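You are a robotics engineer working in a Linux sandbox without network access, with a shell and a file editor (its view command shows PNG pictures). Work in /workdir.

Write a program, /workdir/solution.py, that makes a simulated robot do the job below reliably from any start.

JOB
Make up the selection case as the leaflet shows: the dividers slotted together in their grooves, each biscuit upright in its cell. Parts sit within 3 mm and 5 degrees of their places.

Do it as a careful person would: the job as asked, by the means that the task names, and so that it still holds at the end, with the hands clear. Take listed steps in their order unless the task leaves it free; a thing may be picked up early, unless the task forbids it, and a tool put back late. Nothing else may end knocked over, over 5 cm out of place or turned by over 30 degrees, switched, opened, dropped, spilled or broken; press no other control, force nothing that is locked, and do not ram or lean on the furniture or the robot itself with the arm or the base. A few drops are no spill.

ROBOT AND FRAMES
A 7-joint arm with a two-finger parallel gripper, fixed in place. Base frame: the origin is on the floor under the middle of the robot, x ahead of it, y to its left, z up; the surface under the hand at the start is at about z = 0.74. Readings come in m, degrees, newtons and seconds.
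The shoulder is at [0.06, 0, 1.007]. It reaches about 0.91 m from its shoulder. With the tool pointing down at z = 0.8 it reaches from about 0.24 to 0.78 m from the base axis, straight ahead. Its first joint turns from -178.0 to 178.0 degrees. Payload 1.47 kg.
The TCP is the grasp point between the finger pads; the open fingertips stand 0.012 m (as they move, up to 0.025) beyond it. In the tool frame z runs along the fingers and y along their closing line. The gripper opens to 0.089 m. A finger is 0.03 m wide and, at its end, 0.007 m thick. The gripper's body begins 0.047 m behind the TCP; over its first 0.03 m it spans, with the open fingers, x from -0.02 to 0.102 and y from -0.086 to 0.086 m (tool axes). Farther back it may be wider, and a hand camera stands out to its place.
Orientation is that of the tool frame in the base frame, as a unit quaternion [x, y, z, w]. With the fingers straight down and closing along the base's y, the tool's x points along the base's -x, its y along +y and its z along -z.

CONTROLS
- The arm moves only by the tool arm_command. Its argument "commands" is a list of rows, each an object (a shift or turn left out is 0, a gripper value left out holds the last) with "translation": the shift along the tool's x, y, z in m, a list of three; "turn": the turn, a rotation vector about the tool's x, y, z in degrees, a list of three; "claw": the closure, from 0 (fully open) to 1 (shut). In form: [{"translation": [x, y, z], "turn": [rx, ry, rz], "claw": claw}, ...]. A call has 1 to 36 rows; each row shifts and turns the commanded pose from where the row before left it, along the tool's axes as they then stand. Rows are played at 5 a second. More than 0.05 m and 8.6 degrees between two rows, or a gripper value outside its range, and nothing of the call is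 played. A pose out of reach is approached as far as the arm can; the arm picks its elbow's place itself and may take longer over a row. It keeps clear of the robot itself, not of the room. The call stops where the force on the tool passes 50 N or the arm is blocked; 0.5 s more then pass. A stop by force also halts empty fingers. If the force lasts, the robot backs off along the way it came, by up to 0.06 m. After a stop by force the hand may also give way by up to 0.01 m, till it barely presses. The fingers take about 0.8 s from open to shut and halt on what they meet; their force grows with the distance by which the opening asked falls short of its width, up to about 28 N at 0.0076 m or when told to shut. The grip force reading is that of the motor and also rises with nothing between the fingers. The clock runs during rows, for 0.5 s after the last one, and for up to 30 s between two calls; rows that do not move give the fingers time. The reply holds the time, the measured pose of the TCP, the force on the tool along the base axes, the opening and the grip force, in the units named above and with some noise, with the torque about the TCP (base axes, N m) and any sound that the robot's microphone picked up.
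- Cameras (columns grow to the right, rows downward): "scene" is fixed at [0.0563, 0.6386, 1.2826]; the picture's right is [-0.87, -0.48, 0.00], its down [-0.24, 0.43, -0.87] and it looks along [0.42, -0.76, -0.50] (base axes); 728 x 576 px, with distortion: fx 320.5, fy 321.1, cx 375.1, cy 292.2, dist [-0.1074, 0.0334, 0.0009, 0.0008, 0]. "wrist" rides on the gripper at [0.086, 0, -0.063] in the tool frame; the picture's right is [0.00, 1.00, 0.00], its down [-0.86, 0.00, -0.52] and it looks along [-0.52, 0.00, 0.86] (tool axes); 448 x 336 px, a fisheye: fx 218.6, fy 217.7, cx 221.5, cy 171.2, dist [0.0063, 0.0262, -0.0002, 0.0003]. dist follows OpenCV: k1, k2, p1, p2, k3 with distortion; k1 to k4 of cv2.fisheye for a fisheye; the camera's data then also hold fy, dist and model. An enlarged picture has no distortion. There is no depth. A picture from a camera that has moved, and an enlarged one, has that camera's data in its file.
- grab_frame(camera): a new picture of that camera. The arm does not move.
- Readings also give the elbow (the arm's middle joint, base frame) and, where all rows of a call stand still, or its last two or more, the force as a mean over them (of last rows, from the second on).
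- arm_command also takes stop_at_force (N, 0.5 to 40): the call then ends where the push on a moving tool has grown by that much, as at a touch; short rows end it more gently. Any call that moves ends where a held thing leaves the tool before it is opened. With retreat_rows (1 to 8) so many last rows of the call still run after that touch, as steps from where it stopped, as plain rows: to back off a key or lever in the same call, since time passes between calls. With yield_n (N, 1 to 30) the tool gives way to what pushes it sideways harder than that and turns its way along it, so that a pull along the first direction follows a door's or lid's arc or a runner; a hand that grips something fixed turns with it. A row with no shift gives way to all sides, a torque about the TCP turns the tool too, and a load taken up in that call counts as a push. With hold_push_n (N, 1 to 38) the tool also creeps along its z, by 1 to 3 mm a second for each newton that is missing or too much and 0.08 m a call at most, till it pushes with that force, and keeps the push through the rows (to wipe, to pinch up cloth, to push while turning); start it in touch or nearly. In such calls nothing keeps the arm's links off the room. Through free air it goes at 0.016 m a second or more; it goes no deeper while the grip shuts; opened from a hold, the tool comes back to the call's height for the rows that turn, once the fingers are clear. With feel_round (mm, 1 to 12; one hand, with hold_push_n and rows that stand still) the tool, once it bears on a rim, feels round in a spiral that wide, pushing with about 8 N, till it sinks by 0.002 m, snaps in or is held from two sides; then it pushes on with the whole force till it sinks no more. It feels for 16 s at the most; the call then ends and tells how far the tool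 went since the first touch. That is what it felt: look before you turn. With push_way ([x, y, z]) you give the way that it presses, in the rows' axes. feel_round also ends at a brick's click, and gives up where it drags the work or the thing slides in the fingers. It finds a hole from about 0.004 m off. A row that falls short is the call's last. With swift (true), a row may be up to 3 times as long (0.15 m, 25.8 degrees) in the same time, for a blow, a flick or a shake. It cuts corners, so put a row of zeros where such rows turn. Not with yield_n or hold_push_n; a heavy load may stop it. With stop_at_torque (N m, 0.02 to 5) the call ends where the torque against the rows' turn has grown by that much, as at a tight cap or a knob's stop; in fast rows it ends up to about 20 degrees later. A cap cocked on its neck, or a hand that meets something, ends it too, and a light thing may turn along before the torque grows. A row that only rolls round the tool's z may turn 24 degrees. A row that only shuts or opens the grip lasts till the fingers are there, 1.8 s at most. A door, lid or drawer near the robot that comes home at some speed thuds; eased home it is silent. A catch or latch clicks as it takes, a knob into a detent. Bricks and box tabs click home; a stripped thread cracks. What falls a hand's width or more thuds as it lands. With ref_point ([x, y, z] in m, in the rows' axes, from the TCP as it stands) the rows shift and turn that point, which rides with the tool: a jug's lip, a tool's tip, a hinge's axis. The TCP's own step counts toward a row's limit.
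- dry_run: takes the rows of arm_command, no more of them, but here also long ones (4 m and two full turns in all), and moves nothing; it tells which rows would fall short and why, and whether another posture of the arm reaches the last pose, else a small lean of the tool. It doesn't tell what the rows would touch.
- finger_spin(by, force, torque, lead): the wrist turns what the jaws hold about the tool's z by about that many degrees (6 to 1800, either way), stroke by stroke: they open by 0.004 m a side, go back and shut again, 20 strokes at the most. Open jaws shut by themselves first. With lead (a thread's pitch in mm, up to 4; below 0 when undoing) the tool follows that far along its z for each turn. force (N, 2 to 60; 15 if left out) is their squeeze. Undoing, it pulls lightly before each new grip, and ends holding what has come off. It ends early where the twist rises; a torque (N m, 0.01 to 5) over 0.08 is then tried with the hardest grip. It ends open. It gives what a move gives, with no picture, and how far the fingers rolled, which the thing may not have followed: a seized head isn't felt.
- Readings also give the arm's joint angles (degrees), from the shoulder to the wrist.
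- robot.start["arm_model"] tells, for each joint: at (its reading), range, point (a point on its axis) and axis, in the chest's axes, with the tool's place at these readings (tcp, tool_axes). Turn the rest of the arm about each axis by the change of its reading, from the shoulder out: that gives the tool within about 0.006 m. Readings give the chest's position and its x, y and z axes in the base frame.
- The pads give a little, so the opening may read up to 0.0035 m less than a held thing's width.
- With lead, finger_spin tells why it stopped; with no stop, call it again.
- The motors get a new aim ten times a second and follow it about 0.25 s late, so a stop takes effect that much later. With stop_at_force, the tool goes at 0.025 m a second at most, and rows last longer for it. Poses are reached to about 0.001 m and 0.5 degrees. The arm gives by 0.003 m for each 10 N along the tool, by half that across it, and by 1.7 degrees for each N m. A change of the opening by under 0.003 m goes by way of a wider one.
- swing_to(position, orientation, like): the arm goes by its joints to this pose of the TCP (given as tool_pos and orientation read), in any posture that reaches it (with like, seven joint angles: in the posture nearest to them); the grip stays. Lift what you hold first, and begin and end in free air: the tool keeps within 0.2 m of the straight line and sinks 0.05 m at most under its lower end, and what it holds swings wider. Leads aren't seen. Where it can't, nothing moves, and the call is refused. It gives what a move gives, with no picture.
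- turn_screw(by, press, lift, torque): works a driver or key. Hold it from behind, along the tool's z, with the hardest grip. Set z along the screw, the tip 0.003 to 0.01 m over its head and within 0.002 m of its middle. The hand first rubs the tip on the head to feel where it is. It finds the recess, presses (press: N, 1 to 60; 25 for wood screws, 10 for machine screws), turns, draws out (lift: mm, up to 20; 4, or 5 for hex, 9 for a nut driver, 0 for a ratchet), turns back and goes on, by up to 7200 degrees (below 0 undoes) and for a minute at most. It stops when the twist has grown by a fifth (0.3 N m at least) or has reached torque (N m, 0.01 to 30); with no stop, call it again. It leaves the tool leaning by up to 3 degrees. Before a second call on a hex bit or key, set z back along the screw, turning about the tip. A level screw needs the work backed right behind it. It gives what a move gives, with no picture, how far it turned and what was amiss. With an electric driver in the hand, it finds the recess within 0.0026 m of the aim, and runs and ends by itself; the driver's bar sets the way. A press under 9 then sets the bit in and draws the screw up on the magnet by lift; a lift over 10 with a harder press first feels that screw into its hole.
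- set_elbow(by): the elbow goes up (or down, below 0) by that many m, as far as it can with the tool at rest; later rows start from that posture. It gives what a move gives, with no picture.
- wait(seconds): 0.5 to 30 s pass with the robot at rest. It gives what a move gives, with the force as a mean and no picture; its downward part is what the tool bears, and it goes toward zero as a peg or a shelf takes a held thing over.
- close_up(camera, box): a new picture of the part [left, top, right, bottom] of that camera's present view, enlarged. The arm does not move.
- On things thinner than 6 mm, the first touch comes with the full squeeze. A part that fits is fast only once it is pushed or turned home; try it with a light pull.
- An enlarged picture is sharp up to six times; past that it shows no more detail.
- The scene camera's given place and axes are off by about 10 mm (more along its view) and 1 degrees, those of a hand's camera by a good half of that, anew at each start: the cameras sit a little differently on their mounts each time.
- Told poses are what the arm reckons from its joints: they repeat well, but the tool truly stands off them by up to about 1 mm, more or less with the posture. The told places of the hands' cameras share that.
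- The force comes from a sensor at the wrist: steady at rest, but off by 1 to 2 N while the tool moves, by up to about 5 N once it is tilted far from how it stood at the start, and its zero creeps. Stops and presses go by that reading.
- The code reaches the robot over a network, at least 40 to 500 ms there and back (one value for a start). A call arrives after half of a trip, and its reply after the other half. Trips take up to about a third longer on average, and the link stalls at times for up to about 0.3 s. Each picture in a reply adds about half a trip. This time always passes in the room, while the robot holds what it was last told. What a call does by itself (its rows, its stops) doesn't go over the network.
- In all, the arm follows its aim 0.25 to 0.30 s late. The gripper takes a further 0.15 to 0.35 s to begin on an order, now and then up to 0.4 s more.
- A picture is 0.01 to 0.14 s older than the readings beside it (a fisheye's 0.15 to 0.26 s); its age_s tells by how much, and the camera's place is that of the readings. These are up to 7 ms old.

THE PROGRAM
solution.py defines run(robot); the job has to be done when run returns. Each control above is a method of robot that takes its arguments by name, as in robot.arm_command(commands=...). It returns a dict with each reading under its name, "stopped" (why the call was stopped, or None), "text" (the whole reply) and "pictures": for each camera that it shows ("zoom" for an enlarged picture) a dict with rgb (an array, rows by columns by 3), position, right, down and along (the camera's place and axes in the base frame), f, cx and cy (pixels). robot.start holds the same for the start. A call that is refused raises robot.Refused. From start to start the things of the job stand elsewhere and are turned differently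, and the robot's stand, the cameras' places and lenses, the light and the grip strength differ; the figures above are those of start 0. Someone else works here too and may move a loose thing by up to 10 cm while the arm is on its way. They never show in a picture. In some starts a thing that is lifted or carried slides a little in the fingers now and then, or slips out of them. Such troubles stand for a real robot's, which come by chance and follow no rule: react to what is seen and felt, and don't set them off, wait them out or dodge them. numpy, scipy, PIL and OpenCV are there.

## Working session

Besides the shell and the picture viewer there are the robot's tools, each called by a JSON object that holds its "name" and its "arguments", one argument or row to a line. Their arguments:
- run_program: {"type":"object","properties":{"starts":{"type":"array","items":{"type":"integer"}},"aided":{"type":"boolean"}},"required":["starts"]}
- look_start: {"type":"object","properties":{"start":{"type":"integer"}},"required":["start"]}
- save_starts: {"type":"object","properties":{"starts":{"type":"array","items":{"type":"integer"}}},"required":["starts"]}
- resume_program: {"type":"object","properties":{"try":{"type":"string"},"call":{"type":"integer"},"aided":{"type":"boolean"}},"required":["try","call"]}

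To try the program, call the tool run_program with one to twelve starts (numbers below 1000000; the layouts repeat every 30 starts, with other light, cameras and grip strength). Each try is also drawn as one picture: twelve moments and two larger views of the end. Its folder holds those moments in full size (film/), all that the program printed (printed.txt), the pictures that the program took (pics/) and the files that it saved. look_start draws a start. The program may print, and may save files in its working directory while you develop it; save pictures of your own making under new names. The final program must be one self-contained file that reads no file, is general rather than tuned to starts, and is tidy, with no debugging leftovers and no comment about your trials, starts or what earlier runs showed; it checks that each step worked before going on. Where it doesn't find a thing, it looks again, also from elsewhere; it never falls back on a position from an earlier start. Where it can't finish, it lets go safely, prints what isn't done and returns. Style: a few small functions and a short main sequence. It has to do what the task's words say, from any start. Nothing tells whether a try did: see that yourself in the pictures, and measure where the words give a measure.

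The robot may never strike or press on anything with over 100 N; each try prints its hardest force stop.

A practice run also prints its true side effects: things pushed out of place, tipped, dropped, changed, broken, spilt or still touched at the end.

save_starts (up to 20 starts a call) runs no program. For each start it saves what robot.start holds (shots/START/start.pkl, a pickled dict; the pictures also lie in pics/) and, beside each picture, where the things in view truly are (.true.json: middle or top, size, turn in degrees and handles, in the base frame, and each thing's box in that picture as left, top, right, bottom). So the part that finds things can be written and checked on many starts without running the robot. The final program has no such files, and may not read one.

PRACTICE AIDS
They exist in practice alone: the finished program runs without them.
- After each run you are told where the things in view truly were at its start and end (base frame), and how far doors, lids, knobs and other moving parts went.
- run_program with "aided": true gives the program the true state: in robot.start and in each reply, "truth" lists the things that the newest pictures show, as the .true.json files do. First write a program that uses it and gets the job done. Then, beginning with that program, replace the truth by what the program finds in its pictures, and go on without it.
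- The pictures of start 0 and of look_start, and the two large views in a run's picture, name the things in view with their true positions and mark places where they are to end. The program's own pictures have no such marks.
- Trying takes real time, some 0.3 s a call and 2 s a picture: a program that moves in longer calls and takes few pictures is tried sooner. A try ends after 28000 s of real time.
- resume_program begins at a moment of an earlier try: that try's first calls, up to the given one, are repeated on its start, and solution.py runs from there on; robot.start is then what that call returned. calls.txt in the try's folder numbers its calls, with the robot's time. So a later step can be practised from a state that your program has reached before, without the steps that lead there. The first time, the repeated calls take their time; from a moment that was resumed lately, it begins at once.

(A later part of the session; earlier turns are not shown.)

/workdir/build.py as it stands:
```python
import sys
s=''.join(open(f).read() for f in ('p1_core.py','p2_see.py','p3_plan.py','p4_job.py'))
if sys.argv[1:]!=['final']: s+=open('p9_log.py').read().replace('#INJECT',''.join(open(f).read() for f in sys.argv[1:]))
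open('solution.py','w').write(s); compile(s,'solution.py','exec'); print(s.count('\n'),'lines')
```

```bash
cd /workdir && wc -l p*.py build.py && cat p1_core.py
```

```text
  140 p1_core.py
  310 p2_see.py
  319 p3_plan.py
  292 p4_job.py
   71 p9_log.py
    4 build.py
 1136 total
"""Makes up the selection case: two cream dividers, two black ones across them, then nine biscuits.

A hand pose is (x, y, z, heading, lean, roll): the TCP, the bearing of the camera's side of the hand, the
tilt of the fingers toward that bearing and their tilt across it. The place of a thing is (x, y, z, yaw),
with z at its foot. Lengths are in metres, angles in degrees.
"""
import contextlib
import itertools
from collections import namedtuple

import cv2
import numpy as np
from scipy import ndimage
from scipy.optimize import least_squares
from scipy.spatial.transform import Rotation

TABLE = 0.74
CASE_HALF, CASE_HEIGHT, CASE_FLOOR, PITCH = 0.1, 0.03, TABLE + 0.006, 0.062
DIVIDER_LENGTH, DIVIDER_THICK, DIVIDER_HEIGHT, RACK_FLOOR = 0.189, 0.004, 0.024, TABLE + 0.008
LEAFLET_HALF, LEAFLET_HEIGHT, LEAFLET_SLANT = 0.21, 0.265, 27
BISCUIT_RADIUS, BISCUIT_HEIGHT = 0.0205, 0.027
BENCH_MIDDLE, BENCH_SPAN = np.array([0.6, 0.1, TABLE, 0.0]), (0.38, 0.54, 0)
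OPEN, TRAVEL_HEIGHT, FORBIDDEN, SEEN = 0.089, 0.825, 1000, 0.16
SHOULDER, CAMERA_ON_HAND = np.array([0.06, 0.0, 1.007]), np.array([0.086, 0.0, -0.063])
REST, EASY_JOINTS = np.array([0.5, -0.1, 1.02, 90, 0, 0]), [-12, 0, 0, 105, 0, 70, -102]
FINGERS_DOWN = np.diag([1.0, -1.0, -1.0])
Z = np.array([0.0, 0.0, 1.0])

# The leaflet's steps. Places are in cells from the middle of the case, along its labelled wall and across it.
Part = namedtuple('Part', 'kind along across turn foot', defaults=[0, CASE_FLOOR])
PARTS = [Part('cream', 0, 0.5), Part('cream', 0, -0.5), Part('black', 0.5, 0, 90), Part('black', -0.5, 0, 90),
         Part('lemon', 0, 0), Part('jam', -1, 0), Part('jam', 1, 0), Part('chocolate', 0, 1), Part('chocolate', 0, -1),
         Part('pistachio', -1, 1), Part('pistachio', 1, -1), Part('gem', 1, 1), Part('gem', -1, -1)]
CASE_WALLS = [(0, 1.55, 0), (0, -1.55, 0), (1.55, 0, 90), (-1.55, 0, 90)]
Thing = namedtuple('Thing', 'kind place score')


class Trouble(Exception):
    """A step did not go as it should."""


class OutOfReach(Trouble):
    """No pose of the hand gets to a place."""


class EmptyHanded(Trouble):
    """The fingers shut on nothing."""


class Missing(Trouble):
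    """A part is nowhere to be seen."""


# ---------------------------------------------------------------- geometry

def wrap(angle, period=360):
    return (angle + period / 2) % period - period / 2


def bearing(angle):
    """The level unit vector at this angle from the base's x."""
    angle = np.radians(angle)
    return np.stack([np.cos(angle), np.sin(angle), np.zeros_like(angle)], -1)


def apart(a, b):
    return np.hypot(a[..., 0] - b[..., 0], a[..., 1] - b[..., 1])


def sides(yaw):
    """The level unit vectors along this yaw and across it."""
    return bearing(yaw + np.array([0, 90]))


def relative(points, place):
    """The points' level offsets from the place, along its yaw and across it."""
    return (points[..., :3] - place[:3]) @ sides(place[3]).T


def grid(*ranges):
    return np.stack(np.meshgrid(*ranges, indexing='ij'), -1).astype(float)


def axes(pose):
    """The tool's axes, as columns, for one hand pose or many."""
    angles = np.asarray(pose)[..., [3, 5, 4]] * [1, 1, -1]
    return Rotation.from_euler('ZXY', angles, degrees=True).as_matrix() @ FINGERS_DOWN


def shifted(pose, shift):
    return np.concatenate([pose[..., :3] + shift, pose[..., 3:]], -1)


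def fingertip(opening):
    """How far the fingertips stand beyond the TCP; they swing on links."""
    return np.sqrt(0.055 ** 2 - (opening / 2 - 0.009) ** 2) - 0.03


# ---------------------------------------------------------------- pictures

class View:
    """A picture of the wrist camera, read at points of the room."""

    def __init__(self, picture, pose, opening, mount, tint):
        self.picture, self.pose, self.opening = picture, pose, opening
        self.rgb = np.minimum(picture['rgb'] / tint, 255 / tint.max()).astype(np.float32)
        self.remount(mount)

    def remount(self, mount):
        """Corrects the told camera by a shift and a turn in its own axes."""
        told = np.stack([self.picture[key] for key in ('right', 'down', 'along')], 1)
        self.eye = self.pose[:3] + axes(self.pose) @ CAMERA_ON_HAND + told @ mount[:3]
        self.axes = told @ Rotation.from_rotvec(mount[3:]).as_matrix()

    def pixels(self, points):
        rays = (points - self.eye) @ self.axes
        off_axis = np.hypot(rays[..., :1], rays[..., 1:2]) + 1e-12
        angle = np.arctan2(off_axis, rays[..., 2:])
        flat = rays[..., :2] / off_axis * angle * np.polyval([*self.picture['dist'][::-1], 1], angle ** 2)
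        return flat * [self.picture['f'], self.picture['fy']] + [self.picture['cx'], self.picture['cy']]

    def colours(self, points):
        where = np.moveaxis(self.pixels(points), -1, 0)[::-1]
        return np.stack([ndimage.map_coordinates(self.rgb[..., k], where, order=1, mode='nearest')
                         for k in range(3)], -1)

    def shows(self, points):
        """Which of the points are in the picture and not behind the hand."""
        half = np.array(self.rgb.shape[1::-1]) / 2
        offset = self.pixels(points) - half
        shown = (np.abs(offset) < half - 3).all(-1) & (np.linalg.norm(offset, axis=-1) < 1.04 * half[0])
        tool = axes(self.pose)
        eye, rays = (self.eye - self.pose[:3]) @ tool, (points - self.eye) @ tool
        slope = rays / np.maximum(-rays[..., :1], 1e-6)
        shown &= eye[2] + slope[..., 2] * (eye[0] - 0.04) > -0.044
        for face in (0.016, 0.008, 0.0, -0.008, -0.016):
            hit = eye + slope * (eye[0] - face)
            up, out = fingertip(self.opening) - hit[..., 2], np.abs(hit[..., 1]) - self.opening / 2
            shown &= (up < -0.003) | (out < -0.003) | (out > np.interp(up, [0, 0.03, 0.06], [0.01, 0.02, 0.06]))
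        return shown
```

```bash
cd /workdir && cat p2_see.py
```

```text
def top_view(views, points):
    """The colours at the points, each from the nearest view that shows it, and NaN where none does."""
    distance = np.array([np.where(view.shows(points), apart(points, view.eye), np.inf) for view in views])
    rgb = np.full(points.shape, np.nan, np.float32)
    for view, own in zip(views, (distance == distance.min(0)) & np.isfinite(distance)):
        rgb[own] = view.colours(points[own])
    return rgb


# ---------------------------------------------------------------- finding and measuring things

STANDING, FALLEN = ('cream', 'black'), ('fallen cream', 'fallen black')
DIVIDERS = STANDING + FALLEN
HEMMED_BY = {'cream': 'black', 'fallen cream': 'cream', 'fallen black': 'black'}
# for each biscuit the height and the radius of its topping, and the range of hues that it shows
TOPPINGS = {'lemon': (0.026, 0.018, 40, 68), 'jam': (0.027, 0.0125, -7, 5), 'chocolate': (0.0245, 0.016, 5, 19),
            'pistachio': (0.0233, 0.019, 72, 88), 'gem': (0.0223, 0.0162, -60, -8)}
# a biscuit that lies on its side or upside down is known by the hue of its paper cup
TUMBLED = {'tumbled lemon': 51, 'tumbled jam': 1, 'tumbled chocolate': 15, 'tumbled pistachio': 95, 'tumbled gem': -16}
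# for each kind a mix of red, green and blue that is higher inside its outline than outside
TONES = {'case': (0.7, 0.0, -0.7), 'leaflet': (1.0, 0.0, -0.4), 'cream': (-1.0, 1.8, -0.35), 'black': (-1.2, 0.0, 0.7),
         'lemon': (0.2, 0.4, -0.35), 'jam': (0.15, -0.65, 0.4), 'chocolate': (-0.8, -0.6, 1.15),
         'pistachio': (-0.3, 0.8, -0.3), 'gem': (0.4, -1.0, 0.6),
         'fallen cream': (-1.0, 1.8, -0.35), 'fallen black': (-1.2, 0.0, 0.7)}
# from close by a black divider can gleam brighter than what is round it, so hue counts for more there
SHEEN = (-0.3, -0.3, 0.8)
# for the rough search: its step, how far inside and outside the outline it looks, and its step of yaw
SEARCHES = {'case': (0.004, 0.004, 0.006, 3), 'leaflet': (0.004, 0.005, 0.008, 1.5),
            **dict.fromkeys(STANDING, (0.002, 0.002, 0.008, 2)), **dict.fromkeys(FALLEN, (0.003, 0.005, 0.006, 2)),
            **dict.fromkeys(TOPPINGS, (0.0015, 0.004, 0.002, 360))}


def rectangle(length, width, yaw, counts):
    """Points along the ends and sides of a level rectangle about the origin, and their outward normals."""
    points, normals = [], []
    for side in range(4):
        out, half, count = bearing(yaw + 90 * side), np.roll([length, width], side) / 2, counts[side % 2]
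        along = (np.arange(count) - (count - 1) / 2) * 2 * (half[1] - 0.001) / count
        points.append(half[0] * out + np.outer(along, np.cross(Z, out)))
        normals.append(np.tile(out, (count, 1)))
    return np.concatenate(points), np.concatenate(normals)


def outline(kind, yaw):
    """The level edge by which a thing is known, with its foot at the origin: points and outward normals."""
    if kind in TOPPINGS:
        height, radius = TOPPINGS[kind][:2]
        normals = bearing(np.arange(0, 360, 5))
        return radius * normals + height * Z, normals
    if kind == 'leaflet':
        along = np.linspace(-LEAFLET_HALF, LEAFLET_HALF, 211)
        return np.outer(along, bearing(yaw + 90)), np.tile(-bearing(yaw), (len(along), 1))
    if kind == 'case':
        points, normals = rectangle(2 * CASE_HALF, 2 * CASE_HALF, yaw, (24, 24))
        return points + CASE_HEIGHT * Z, normals
    width, height = (DIVIDER_HEIGHT, DIVIDER_THICK) if kind in FALLEN else (DIVIDER_THICK, DIVIDER_HEIGHT)
    points, normals = rectangle(DIVIDER_LENGTH - 0.002, width, yaw, (9, 45))
    return points + height * Z, normals


def top_of(kind):
    return outline(kind, 0)[0][0, 2] * Z


def tone(kind, rgb):
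    return np.sqrt(rgb + 10) @ np.float32(TONES[kind])


def soften(step):
    return step / (1 + np.abs(step))


def match_map(windows, inner, outer):
    """For each window of a map of tones, how evenly the tone falls from its inner to its outer pixels."""
    total = squares = 0
    for a, b in zip(inner, outer):
        step = cv2.patchNaNs(soften(windows[..., a[0], a[1]] - windows[..., b[0], b[1]]))
        total, squares = total + step / len(inner), squares + step * step / len(inner)
    return total - 0.6 * np.sqrt(np.abs(squares - total ** 2))


def candidates(kind, views, middle, span):
    """The places within the span (x, y, yaw) of the middle that look most like this kind, with their scores."""
    step, inside, outside, turn = SEARCHES[kind]
    edge = outline(kind, 0)[0]
    margin = int((np.linalg.norm(edge[:, :2], axis=1).max() + outside) / step) + 1
    counts = (np.array(span[:2]) / step).astype(int) + margin
    plane = middle[:3] + grid(*(step * np.arange(-count, count + 1) for count in counts), edge[:1, 2])[:, :, 0]
    tones = cv2.GaussianBlur(tone(kind, top_view(views, plane)), (3, 3), 0)
    windows = np.lib.stride_tricks.sliding_window_view(tones, (2 * margin + 1,) * 2)
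    plane = plane[margin:-margin, margin:-margin]
    best, best_yaw = np.zeros((2, *plane.shape[:2]))
    for yaw in middle[3] + turn * np.arange(-(span[2] // turn), span[2] // turn + 1):
        points, normals = (part[::3, :2] / step for part in outline(kind, yaw))
        score = match_map(windows, *(np.rint(points + gap * normals).astype(int) + margin for gap in (-inside, outside)))
        best_yaw[score > best] = yaw
        best = np.maximum(best, score)
    while best.max() > 0.1:
        peak = np.unravel_index(best.argmax(), best.shape)
        place = np.r_[plane[peak][:2], middle[2], best_yaw[peak]]
        yield Thing(kind, place, best[peak])
        best[(np.abs(relative(plane, place)) < [0.025 if kind in TOPPINGS else 0.15, 0.025]).all(-1)] = 0


def contrast(kind, view, points, gaps):
    """How much more like this kind the view looks a gap inside of the points than a gap outside."""
    step = np.sqrt(view.colours(points - gaps) + 10) - np.sqrt(view.colours(points + gaps) + 10)
    return soften(step @ TONES[kind] + (step @ SHEEN + 0.6 * np.abs(step[..., 1]) if 'black' in kind else 0))


def refine(kind, place, views, freedom, edges=None):
    """Moves the place (along, across, round: as far as each is free) to where its outline, or the edges that face
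    the given ways, fit best."""
    moves = np.r_[np.c_[sides(place[3]), [0, 0]], [[0, 0, 0, 500]]]
    rough = [(0.001, 0.0007, 14)] if kind in DIVIDERS else [(0.002, 0.002, 4), (0.0012, 0.0007, 3)]
    for gap, step, count in rough + [(0.0008, 0.0002, 3)]:
        steps, scores = step * np.arange(-count, count + 1), []
        changes = grid(*(steps if free else [0] for free in freedom)).reshape(-1, 3) @ moves
        turns = Rotation.from_euler('z', -changes[:, 3:], degrees=True).as_matrix()
        for view in views:
            points, normals = outline(kind, place[3])
            if kind == 'case':  # the foot of a wall that faces the camera shows too
                facing = ((view.eye - place[:3] - points) * normals).sum(1) > 0
                points, normals = np.r_[points, points[facing] * [1, 1, 0]], np.r_[normals, normals[facing]]
            used = view.shows(place[:3] + points) & (edges is None or np.inner(normals, edges).max(1) > 0.5)
            moved = points[used] @ turns + (place + changes)[:, None, :3]
            scores.append(contrast(kind, view, moved, gap * normals[used] @ turns))
        scores = np.concatenate(scores, 1)
        if scores.shape[1] < 5:
            return Thing(kind, place, 0.0)
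        best = scores.mean(1).argmax()
        place = place + changes[best]
    return Thing(kind, place, scores[best].mean() - 0.6 * scores[best].std())


def measure(kind, guess, views):
    """The case or a biscuit within a few millimetres of the guess."""
    return refine(kind, guess, views, (1, 1, kind == 'case'))


def toward(place, eye):
    """The level unit vectors along and across the place that point to the eye's side of it."""
    return sides(place[3]) * np.sign(relative(eye, place))[:, None]


def slide_to_end(kind, place, width, view):
    """A divider, moved lengthwise till its nearer end is at the edge where the strip stops standing out."""
    along, across = toward(place, view.eye)
    spans = np.arange(0.04, 0.135, 0.001)
    line = place[:3] + top_of(kind) + np.outer(spans, along)
    ridge = np.array([[contrast(kind, view, line + side * width / 2, side * gap) for gap in (0.0007, 0.0012, 0.002)]
                      for side in (across, -across)]).max(1).mean(0)
    fit = np.cumsum(ridge - 0.45 * np.median(ridge[:30])) + 5 * contrast(kind, view, line, 0.0015 * along)
    return refine(kind, shifted(place, (spans[fit.argmax()] - DIVIDER_LENGTH / 2) * along), [view], (1, 0, 0), [along])


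def measure_divider(kind, guess, view):
    """A divider from above. A fallen one may slope, so each edge is fitted alone; its width tells its height."""
    across = sides(guess[3])[1]
    groups = [[across], [-across]] if kind in FALLEN else [[across, -across]]
    flanks = [refine(kind, guess, [view], (0, 1, 1), edges) for edges in groups]
    width = DIVIDER_HEIGHT + (flanks[0].place - flanks[-1].place)[:3] @ across if kind in FALLEN else DIVIDER_THICK
    place = (flanks[0].place + flanks[-1].place) / 2
    if kind in FALLEN:
        ray = view.eye - place[:3] - top_of(kind)
        rise = np.clip(ray[2] * (1 - DIVIDER_HEIGHT / width), TABLE - place[2], TABLE + 0.035 - place[2])
        place = shifted(place, rise * (Z + ray @ across / ray[2] * across))
    end = slide_to_end(kind, place, min(width, DIVIDER_HEIGHT), view)
    score = min(1.5 * end.score, *(flank.score for flank in flanks)) - 0.1
    return end._replace(score=score if kind in STANDING or width > 0.012 else 0.0)


def locate(kind, guess, view):
    """The thing near the guess in a close view, taken to stand at the guess's height."""
    for rough in candidates(kind, [view], guess, (0.03, 0.03, 0) if kind in TOPPINGS else (0.008, 0.016, 6)):
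        return measure(kind, rough.place, [view]) if kind in TOPPINGS else measure_divider(kind, rough.place, view)
    return Thing(kind, guess, 0.0)


def sight(kind, guess, view):
    """The thing near the guess in a view from above; a biscuit may stand low or up on something."""
    if kind not in TOPPINGS:
        return locate(kind, guess, view)
    found = [locate(kind, np.r_[guess[:2], foot, 0], view) for foot in (guess[2], TABLE + 0.015, TABLE + CASE_HEIGHT)]
    return max((thing for thing in found if has_topping(kind, thing.place, [view])),
               key=lambda thing: thing.score, default=Thing(kind, guess, 0.0))


def triangulate(thing, above, aside):
    """A thing that was sighted from above, at the height where the line of sight of a second view meets that one."""
    kind, place, _ = thing
    far = -toward(place, aside.eye)[1]
    if kind in STANDING:
        other = refine(kind, shifted(place, 0.003 * far), [aside], (0, 1, 1), [far])
    else:
        other = locate(kind, place, aside)
    rays = np.array([above.eye - place[:3], aside.eye - other.place[:3]]) - top_of(kind)
    first, second = rays / rays[:, 2:]
    way = far if kind in STANDING else first - second
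    rise = np.clip((other.place - place)[:3] @ way / ((first - second) @ way), TABLE - place[2], 0.035)
    thing = locate(kind, shifted(place, rise * (Z if kind in STANDING else first)), above)
    return thing._replace(score=min(thing.score, other.score))


def chroma(rgb):
    """Colours as complex numbers: the size is the saturation and the angle the hue, which glare leaves alone."""
    rgb = np.nan_to_num(rgb)
    return rgb @ np.exp(2j * np.pi * np.arange(3) / 3) / (rgb.max(-1) + 1)


def has_topping(kind, place, views):
    height, radius, low, high = TOPPINGS[kind]
    disc = np.multiply.outer(np.linspace(0.2, 0.6, 4) * radius, bearing(np.arange(0, 360, 20)))
    colour = chroma(top_view(views, place[:3] + disc + height * Z)).mean()
    return low < np.angle(colour, deg=True) < high and abs(colour) > 0.06


def flank_fits(thing, view):
    """Whether a black divider is dark from the side, unlike a shadow, and a lemon round has dough under its top."""
    kind, place, _ = thing
    if kind == 'black':
        face = grid(np.linspace(-0.08, 0.08, 33), [0.002], [0.012, 0.016, 0.02]) @ [*toward(place, view.eye), Z]
        return np.median(view.colours(place[:3] + face)[..., 1]) < 0.42 * np.median(view.rgb[..., 1])
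    x, y, _ = view.eye - place[:3]
    front = 0.019 * bearing(np.degrees(np.arctan2(y, x)) + np.arange(-30, 31, 3))
    band = place[:3] + front + np.multiply.outer(np.arange(0.015, 0.025, 0.0005), [Z])
    return kind != 'lemon' or np.angle(chroma(view.colours(band)).mean(1), deg=True).min() < 45


def cups(kind, views, middle, span):
    """Patches of the colour and size of a tumbled biscuit's paper cup. The yaw is that of its axis if it lies level."""
    plane = middle[:3] + grid(*(np.arange(-half, half, 0.001) for half in span[:2]), [0.025])[:, :, 0]
    colour = chroma(cv2.blur(top_view(views, plane), (3, 3))) / np.exp(1j * np.radians(TUMBLED[kind]))
    alike = (np.abs(np.angle(colour, deg=True)) < 7) & (np.abs(colour) > 0.11)
    labels, count = ndimage.label(ndimage.binary_opening(ndimage.binary_closing(alike), iterations=4))
    for label in range(count):
        points = plane[labels == label + 1, :2]
        variances, directions = np.linalg.eigh(np.cov(points.T))
        if 0.0035 ** 2 < variances[0] and 0.007 ** 2 < variances[1] < 0.015 ** 2:
            yaw = np.degrees(np.arctan2(*directions[::-1, 0])) if variances[1] > 1.4 * variances[0] else 0
            yield Thing(kind, np.r_[points.mean(0), middle[2], yaw], 0.2)


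def search(kind, views):
    """Places on the table for this kind, the likeliest first. Dividers may lie high, so each view is searched alone."""
    if kind in DIVIDERS:
        found = [candidates(kind, [view], np.r_[BENCH_MIDDLE[0], view.eye[1], RACK_FLOOR, 0], (0.3, 0.15, 90))
                 for view in views]
    else:
        found = [(cups if kind in TUMBLED else candidates)(kind, views, shifted(BENCH_MIDDLE, 0.002 * Z), BENCH_SPAN)]
    return sorted((thing for things in found for thing in itertools.islice(things, 40)), key=lambda thing: -thing.score)


def coincide(thing, place):
    """Whether the thing is roughly at this place."""
    if thing.kind not in DIVIDERS:
        return apart(thing.place, place) < 0.02
    return (np.abs(relative(thing.place, place)) < [0.07, 0.017]).all() and abs(wrap(thing.place[3] - place[3], 180)) < 7


def top_to_left(thing, view):
    """A fallen divider, its yaw such that the edge that belongs on top is to its left. Its notches tell which."""
    notches = grid([-PITCH / 2, PITCH / 2], np.linspace(-0.003, 0.003, 13), [0.007, -0.007])
    points = np.stack([notches[..., 0] + notches[..., 1], notches[..., 2]], -1) @ sides(thing.place[3])
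    shade = np.sqrt(view.colours(thing.place[:3] + DIVIDER_THICK * Z + points) + 10)
    left, right = shade.std(1).sum((0, 2))
    return thing._replace(place=thing.place + [0, 0, 0, 180 * ((left > right) != (thing.kind == 'fallen cream'))])


def grain_yaw(case, views):
    """The case's yaw, turned so that it runs with the grain of its floor, as its labelled wall does."""
    steps = np.linspace(-0.06, 0.06, 61)
    floor = case[:3] + 0.006 * Z + grid(steps, steps) @ sides(case[3])
    nearest = min(views, key=lambda view: apart(view.eye, case))
    shade = np.log(nearest.colours(floor)[..., 1] + 10)
    stripes = [shade.mean(axis) for axis in (0, 1)]
    ripple = [np.abs(ndimage.gaussian_filter1d(line, 2, order=2))[5:-5].mean() for line in stripes]
    return case[3] + 90 * np.argmax(ripple)


def rim_sightings(view, case, reach):
    """Points of the case's rim (along, across), the pixels where that edge shows, and its normals there."""
    points, normals = outline('case', case[3])
    points += case[:3]
    steps, step = np.linspace(-reach, reach, 41, retstep=True)
    rgb = view.colours(points[:, None] + steps[:, None] * normals[:, None])
    fall = ndimage.gaussian_filter1d(rgb[..., 2] - rgb[..., 0], max(1, 0.0006 / step), order=1, mode='nearest') / step
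    clear = view.shows(points) & (fall.max(1) > 3000) & (((view.eye - points) * normals).sum(1) < 0)
    points, normals, found = points[clear], normals[clear], steps[fall.argmax(1)][clear]
    along = view.pixels(points + 0.001 * np.cross(Z, normals)) - view.pixels(points)
    across = along[:, ::-1] * [1, -1] / np.linalg.norm(along, axis=1, keepdims=True)
    return relative(points, case), view.pixels(points + found[:, None] * normals), across


def calibrate(views, case):
    """How the camera sits on its mount and where the case is, from the case's rim in several views."""
    def errors(state, sightings):
        middle = np.r_[state[:2], TABLE + CASE_HEIGHT]
        for view, (rim, pixels, across) in zip(views, sightings):
            view.remount(state[3:])
            yield ((view.pixels(middle + rim @ sides(state[2])) - pixels) * across).sum(1)

    state = np.r_[case[[0, 1, 3]], np.zeros(6)]
    for reach in (0.02, 0.008, 0.004, 0.003):
        sightings = [rim_sightings(view, np.r_[state[:2], TABLE, state[2]], reach) for view in views]
        state = least_squares(lambda trial: np.concatenate([*errors(trial, sightings), 30 * trial[3:]]), state,
                              loss='soft_l1', f_scale=0.3, x_scale='jac').x
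    return state[3:], np.r_[state[:2], TABLE, state[2]]
```

```bash
cd /workdir && cat p3_plan.py
```

```text
# ---------------------------------------------------------------- reach and clearance

def slack(poses):
    """How much farther than these poses the arm could stretch."""
    fingers = axes(poses)[..., 2]
    wrist = poses[..., :3] - 0.2468 * fingers - SHOULDER
    along = (wrist * fingers).sum(-1)
    return 0.6488 - np.hypot(along, np.linalg.norm(np.cross(wrist, fingers), axis=-1) - 0.076)


def hand_balls(opening, with_divider):
    """Balls (x, y, z, radius) in the tool frame that cover the fingers, the hand, the camera and the wrist."""
    tip, pad = fingertip(opening), opening / 2
    balls = [(0.012, pad + 0.003, tip - 0.004, 0.004), (-0.012, pad + 0.003, tip - 0.004, 0.004),
             (0.009, pad + 0.006, tip - 0.018, 0.007), (-0.009, pad + 0.006, tip - 0.018, 0.007),
             (0, pad + 0.003, tip - 0.004, 0.004), (0, pad + 0.005, tip - 0.04, 0.016), (0, pad + 0.02, -0.035, 0.016),
             (0, 0.048 + opening / 4, -0.06, 0.018), (0, 0.02, -0.085, 0.04), (0, 0, -0.14, 0.046), (0, 0, -0.2, 0.05),
             (0, 0, -0.27, 0.065), (0.088, 0.005, -0.068, 0.025), (0.06, 0, -0.11, 0.025)]
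    balls += [(x, 0, 0.02, 0.012) for x in (-0.085, -0.045, 0.045, 0.085) if with_divider]
    return np.r_[balls, np.multiply(balls, [1, -1, 1, 1])]


def outside(*excesses):
    """The distance to a convex body from how far points are beyond each of its faces; below 0 inside it."""
    return np.linalg.norm(np.maximum(excesses, 0), axis=0) + np.minimum(np.max(excesses, axis=0), 0)


def backed(poses, distance):
    """The poses drawn back along the fingers."""
    return shifted(poses, -distance * axes(poses)[..., 2])


def reaching(point, beyond, headings, leans, rolls=(0,)):
    """The hand poses that have the point this far beyond the TCP."""
    return backed(grid(*point[:3, None], wrap(np.array(headings)), leans, rolls).reshape(-1, 6), beyond)


def hover(poses):
    return shifted(poses, 0.045 * Z)


def viewpoints(pose, kind):
    """Two poses over a grasp: one shows a thing of this kind from above, the other from farther aside."""
    along, across = sides(pose[3])
    if kind in DIVIDERS:
        return shifted(pose, 0.085 * Z), shifted(pose, 0.06 * Z - 0.055 * np.sign(across @ pose[:3]) * across)
    return shifted(pose, 0.06 * Z - 0.07 * along), hover(pose)


def scoops(place):
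    """The hand poses that have one finger under the top edge of a divider that lies on the case's rim."""
    middle = np.r_[place[:2], TABLE + CASE_HEIGHT + DIVIDER_THICK / 2]
    return np.r_[reaching(middle, 0.016, [place[3]], [0], [-45]), reaching(middle, 0.016, [place[3] + 180], [0], [45])]


def waypoints(corners, step):
    """Poses along straight lines through the corners, at most a row's length and turn apart."""
    way = [corners[0]]
    for corner in corners[1:]:
        change = corner - way[-1]
        count = int(np.ceil(max(np.linalg.norm(change[:3]) / step, np.linalg.norm(change[3:]) / 7)))
        way += list(np.linspace(way[-1], corner, count + 1)[1:])
    return np.array(way)


# ---------------------------------------------------------------- the robot and its table

class Arm:
    """The robot's moves and pictures."""

    def __init__(self, robot):
        self.robot, self.reading, self.asked = robot, robot.start, OPEN
        self.mount, self.tint, self.taken_from = np.zeros(6), np.ones(3), None

    @property
    def pose(self):
        turn = Rotation.from_quat(self.reading['orientation']) * Rotation.from_matrix(FINGERS_DOWN)
        heading, roll, pitch = turn.as_euler('ZXY', degrees=True)
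        return np.r_[self.reading['tool_pos'], heading, -pitch, roll]

    @property
    def opening(self):
        return self.reading['gripper_width']

    @property
    def holding(self):
        return self.opening > self.asked + 0.0015

    def unwind(self):
        """Swings to the pose of rest, with the elbow up and the wrist free to turn both ways."""
        with contextlib.suppress(self.robot.Refused):
            self.reading = self.robot.swing_to(position=REST[:3].tolist(), like=EASY_JOINTS,
                                               orientation=Rotation.from_matrix(axes(REST)).as_quat().tolist())

    def play(self, rows, **options):
        """Plays the rows; tells whether a touch ended them."""
        for first in range(0, len(rows), 36):
            self.reading = self.robot.arm_command(commands=rows[first:first + 36], **options)
            stopped = self.reading['stopped']
            if stopped and 'as was asked' in stopped:
                return True
            if stopped:
                self.reading = self.robot.wait(seconds=1)  # the fingers' reading counts only once they are at rest
                raise Trouble(stopped)
        return False

    def move(self, *corners, step=0.035, **options):
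        """Goes along straight lines through the corners; tells whether a touch ended that."""
        way = waypoints([self.pose, *corners], step)
        rows = [{'translation': (axes(a).T @ (b - a)[:3]).tolist(),
                 'turn': Rotation.from_matrix(axes(a).T @ axes(b)).as_rotvec(degrees=True).tolist()}
                for a, b in zip(way, way[1:])]
        touched = self.play(rows + [{}, {}], **options)
        if not touched and np.linalg.norm(self.pose[:3] - way[-1, :3]) > 0.008:
            raise Trouble('the arm fell short of its aim')
        return touched

    def settle(self, pose):
        """Goes to the pose and takes up most of what it is then off by."""
        self.move(pose, step=0.02)
        error = self.pose - pose
        if np.abs(error[:3]).max() > 0.0006 or np.abs(error[3:]).max() > 0.2:
            self.move(pose + error / 2)

    def lower(self, pose, force=3):
        """Sinks gently to the pose or to a touch; tells how far above the pose it ended."""
        self.move(pose, step=0.003, stop_at_force=force)
        return self.pose[2] - pose[2]

    def grip(self, opening):
        if opening != self.asked:
            self.asked = opening
            self.play([{'claw': 1 - opening / OPEN}])

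    def look(self):
        picture = self.robot.grab_frame(camera='wrist')['pictures']['wrist']
        return View(picture, self.pose, self.opening, self.mount, self.tint)


class Bench:
    """What is known of the table, and the choice of poses and ways that keep clear of what stands on it."""

    def __init__(self, arm):
        self.arm, self.case, self.leaflet = arm, None, None
        self.views, self.loose, self.done = [], [], []

    def goal(self, part):
        offset = PITCH * np.array([part.along, part.across]) @ sides(self.case[3])
        return np.r_[self.case[:2] + offset[:2], part.foot, self.case[3] + part.turn]

    def over_case(self, place, margin=0):
        return np.abs(relative(place, self.case)).max() < CASE_HALF + margin

    def biscuits(self):
        return [thing.place for thing in self.loose if thing.kind in TOPPINGS and thing.score > 0.3]

    def look_from(self, pose):
        """A picture from this pose, or from as near to it as the arm's reach and the leaflet allow."""
        poses = pose - np.outer(np.arange(0, 0.2, 0.005), np.eye(6)[0])
        self.travel(poses[np.argmax((slack(poses) > 0.005) & (self.clearance(poses, self.arm.opening) > 0.005))])
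        return self.arm.look()

    def ease_arm(self):
        """Brings the elbow back up where it has wandered far round."""
        if abs(self.arm.reading['joint angles'][2]) > 45:
            with contextlib.suppress(Trouble):
                self.travel(np.r_[REST[:3], self.arm.pose[3], 0, 0])
            self.arm.unwind()

    def scan(self, shift):
        """Pictures the whole table from above, and finds the case and the leaflet."""
        self.views = []
        for y in np.linspace(-0.27, 0.39, 4)[::-1 if self.arm.pose[1] > 0.06 else 1]:
            self.views.append(self.look_from(np.array([0.6 - abs(shift), y + shift, 1.02, 90, 15, 0])))
        self.find_furniture()
        self.ease_arm()

    def find_furniture(self):
        found = [next(candidates(kind, self.views, BENCH_MIDDLE, (*BENCH_SPAN[:2], turn)), None)
                 for kind, turn in (('case', 45), ('leaflet', 24))]
        if not all(thing and thing.score > 0.25 for thing in found):
            raise Trouble('the case or the leaflet is not to be seen')
        case = measure('case', found[0].place, self.views).place
        case[3] = grain_yaw(case, self.views) if self.case is None else self.case[3] + wrap(case[3] - self.case[3], 90)
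        self.case, self.leaflet = case, found[1].place

    def case_views(self):
        """Pictures of the whole case from two opposite sides."""
        headings = (90, -90) if self.arm.pose[3] > 0 else (-90, 90)
        return [self.look_from(np.r_[self.case[:2], 0.9, heading, 0, 0]) for heading in headings]

    def track_case(self, views):
        """Measures the case afresh in close views; tells whether it is still where it was."""
        seen = measure('case', self.case, views)
        steady = apart(seen.place, self.case) < 0.003
        if seen.score >= SEEN:
            self.case = seen.place
        return seen.score >= SEEN and steady

    def tune_camera(self, shift):
        """Learns the camera's colour cast from the grey table, and its true place on the hand from the case."""
        self.scan(shift)
        rgb = np.concatenate([view.picture['rgb'][20:200, 60:330].reshape(-1, 3) for view in self.views]) + 1.0
        self.arm.tint = np.median(rgb / rgb[:, 1:2], axis=0)
        views = [View(view.picture, view.pose, view.opening, np.zeros(6), self.arm.tint)
                 for view in self.views + self.case_views()]
        mount, self.case = calibrate(views, self.case)
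        if not all(self.track_case([view]) for view in views[-2:]):
            raise Trouble('the views of the case disagree')
        self.arm.mount, self.views, self.case = mount, views[:-2], None
        self.find_furniture()
        self.list_loose([*STANDING, *TOPPINGS])

    def survey(self, shift=0.0):
        """Looks afresh for all the parts that are still wanted, however they stand or lie."""
        self.scan(shift)
        wanted = {part.kind for part in PARTS if part not in self.done}
        self.list_loose([kind for kind in (*DIVIDERS, *TOPPINGS, *TUMBLED) if kind.split()[-1] in wanted])

    def list_loose(self, kinds):
        self.loose = []
        for kind in kinds:
            for thing in itertools.islice(filter(self.plausible, search(kind, self.views)), 4):
                self.loose.append(thing)

    def is_home(self, thing):
        """Whether the thing is one of the parts that are already in their places."""
        return any(coincide(thing, self.goal(part)) for part in self.done
                   if (part.kind in DIVIDERS) == (thing.kind in DIVIDERS))

    def plausible(self, thing):
        """Rules out the leaflet's prints, parts that are home or listed already, and shadows along the case's walls."""
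        kind, place, _ = thing
        back, side = relative(place, self.leaflet)
        if back > -0.02 and abs(side) < LEAFLET_HALF + 0.02 or self.is_home(thing):
            return False
        if kind not in DIVIDERS:
            return kind in TUMBLED or has_topping(kind, place, self.views)
        lines = [other.place for other in self.loose if other.kind == kind or other.score > thing.score]
        lines += [self.goal(Part('wall', *wall)) for wall in CASE_WALLS if kind in STANDING or thing.score < 0.42]
        return not any(coincide(thing, line) for line in lines)

    def take_guess(self, kind):
        """The likeliest loose thing of this kind, struck off the list: one on the case first, a hemmed-in one last."""
        def urgency(thing):
            on_case = self.over_case(thing.place, 0.07 * (kind in STANDING))
            neighbours = [other.place for other in self.loose if other.kind == HEMMED_BY.get(thing.kind)]
            hemmed_in = any(apart(neighbour, thing.place) < 0.055 for neighbour in neighbours[:2])
            return thing.score + (thing.score > 0.32) * (0.3 + 0.3 * on_case - 0.3 * hemmed_in)

        best = max((thing for thing in self.loose if thing.kind.endswith(kind)), key=urgency, default=None)
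        self.loose = [thing for thing in self.loose if thing is not best]
        return best

    def free_spot(self, place, grasp):
        """A plain piece of table or tray, within easy reach, to which a far or tumbled biscuit can be brought."""
        right = min(other[1] for other in self.biscuits() + [place])
        plane = grid(np.arange(0.45, 0.78, 0.003), np.arange(right - 0.03, place[1] + 0.15, 0.003), [TABLE])[:, :, 0]
        shade = np.log(np.nan_to_num(top_view(self.views, plane))[..., 2] + 10)
        rough = ndimage.maximum_filter(ndimage.gaussian_gradient_magnitude(shade, 1), 21, mode='constant', cval=1)
        spots, rough = plane[::2, ::2].reshape(-1, 3), rough[::2, ::2].ravel()
        poses = shifted(np.tile(grasp, (len(spots), 1)), spots - place[:3])
        cost = self.effort(poses, 0.054, place) + 1000 * rough + 100 * np.abs(apart(spots, SHOULDER) - 0.6)
        return np.r_[spots[cost.argmin()], 0]

    def corner(self, kind):
        """A level rest for a dropped divider: across the case's nearest corner, where a finger gets under its edge."""
        rests = [Part(kind, *1.11 * sides(turn)[1, :2], turn, TABLE + CASE_HEIGHT) for turn in range(45, 360, 90)]
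        return min(rests, key=lambda rest: apart(self.goal(rest), SHOULDER))

    def clearance(self, poses, opening, target=None):
        """The hand's room in each pose: from the leaflet and, near a target, from the low things round that."""
        if self.leaflet is None:
            return np.ones(len(poses))
        balls = hand_balls(opening, opening < 0.025)
        points = poses[:, None, :3] + balls[:, :3] @ axes(poses).swapaxes(1, 2)
        height = points[..., 2] - TABLE
        back, side = np.moveaxis(relative(points, self.leaflet), -1, 0)
        cos, sin, _ = bearing(LEAFLET_SLANT)
        gaps = [outside(height * sin - back * cos, np.abs(side) - LEAFLET_HALF, height - LEAFLET_HEIGHT) - 0.006]
        if target is not None:
            gaps.append(height + 0.004)
            gaps += [outside(apart(points, other) - BISCUIT_RADIUS, points[..., 2] - other[2] - BISCUIT_HEIGHT)
                     for other in self.biscuits() if apart(other, target) > 0.025]
            if not self.over_case(target):
                gaps.append(outside(np.abs(relative(points, self.case)).max(-1) - CASE_HALF, height - CASE_HEIGHT))
        return (np.min(gaps, axis=0) - balls[:, 3]).min(1)

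    def effort(self, poses, opening, target):
        """How awkward it is to work on the target in each pose; FORBIDDEN or more where it can't be done."""
        stages = (poses, hover(poses))
        room = np.min([self.clearance(stage, opening, target) for stage in stages], axis=0)
        reach = np.min([slack(stage) for stage in stages], axis=0)
        x, y, _, heading, lean, roll = poses.T
        twist = np.abs(heading - np.degrees(np.arctan2(y, x - SHOULDER[0])))
        turning = np.abs(np.abs(heading) - 90) + np.abs(heading - self.arm.pose[3])
        barred = (self.clearance(poses, opening) < -0.004) | (reach < 0.006) | (twist > 140)
        return np.abs(lean) + 5 * np.abs(roll) + 0.02 * turning + 4000 * np.maximum(0.008 - room, 0) + FORBIDDEN * barred

    def choose(self, poses, opening, target, extra=0):
        effort = self.effort(poses, opening, target)
        if effort.min() >= FORBIDDEN:
            raise OutOfReach('the hand cannot get there')
        return poses[(effort + extra).argmin()]

    def travel(self, goal):
        """Takes the shortest way, over the things on the table, that leaves the leaflet alone."""
        def cost(corners):
            way = waypoints(corners, 0.015)
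            cramped = np.maximum(0.02 - self.clearance(way, self.arm.opening), 0)
            strained = 5 * np.maximum(0.003 - slack(way), 0) + np.maximum(0.22 - apart(way, SHOULDER), 0)
            return apart(way[1:], way[:-1]).sum() + 2000 * ((cramped + strained) ** 2).sum()

        first, last = (shifted(pose, max(TRAVEL_HEIGHT - pose[2], 0) * Z) for pose in (self.arm.pose, goal))
        detours = [0 * Z] + [length * bearing(angle) for length in (0.05, 0.12, 0.22) for angle in (180, 215)]
        ways = ([first, shifted(first, a), shifted(last, b), last] for a in detours for b in detours)
        self.arm.move(*min(ways, key=cost), goal)
```

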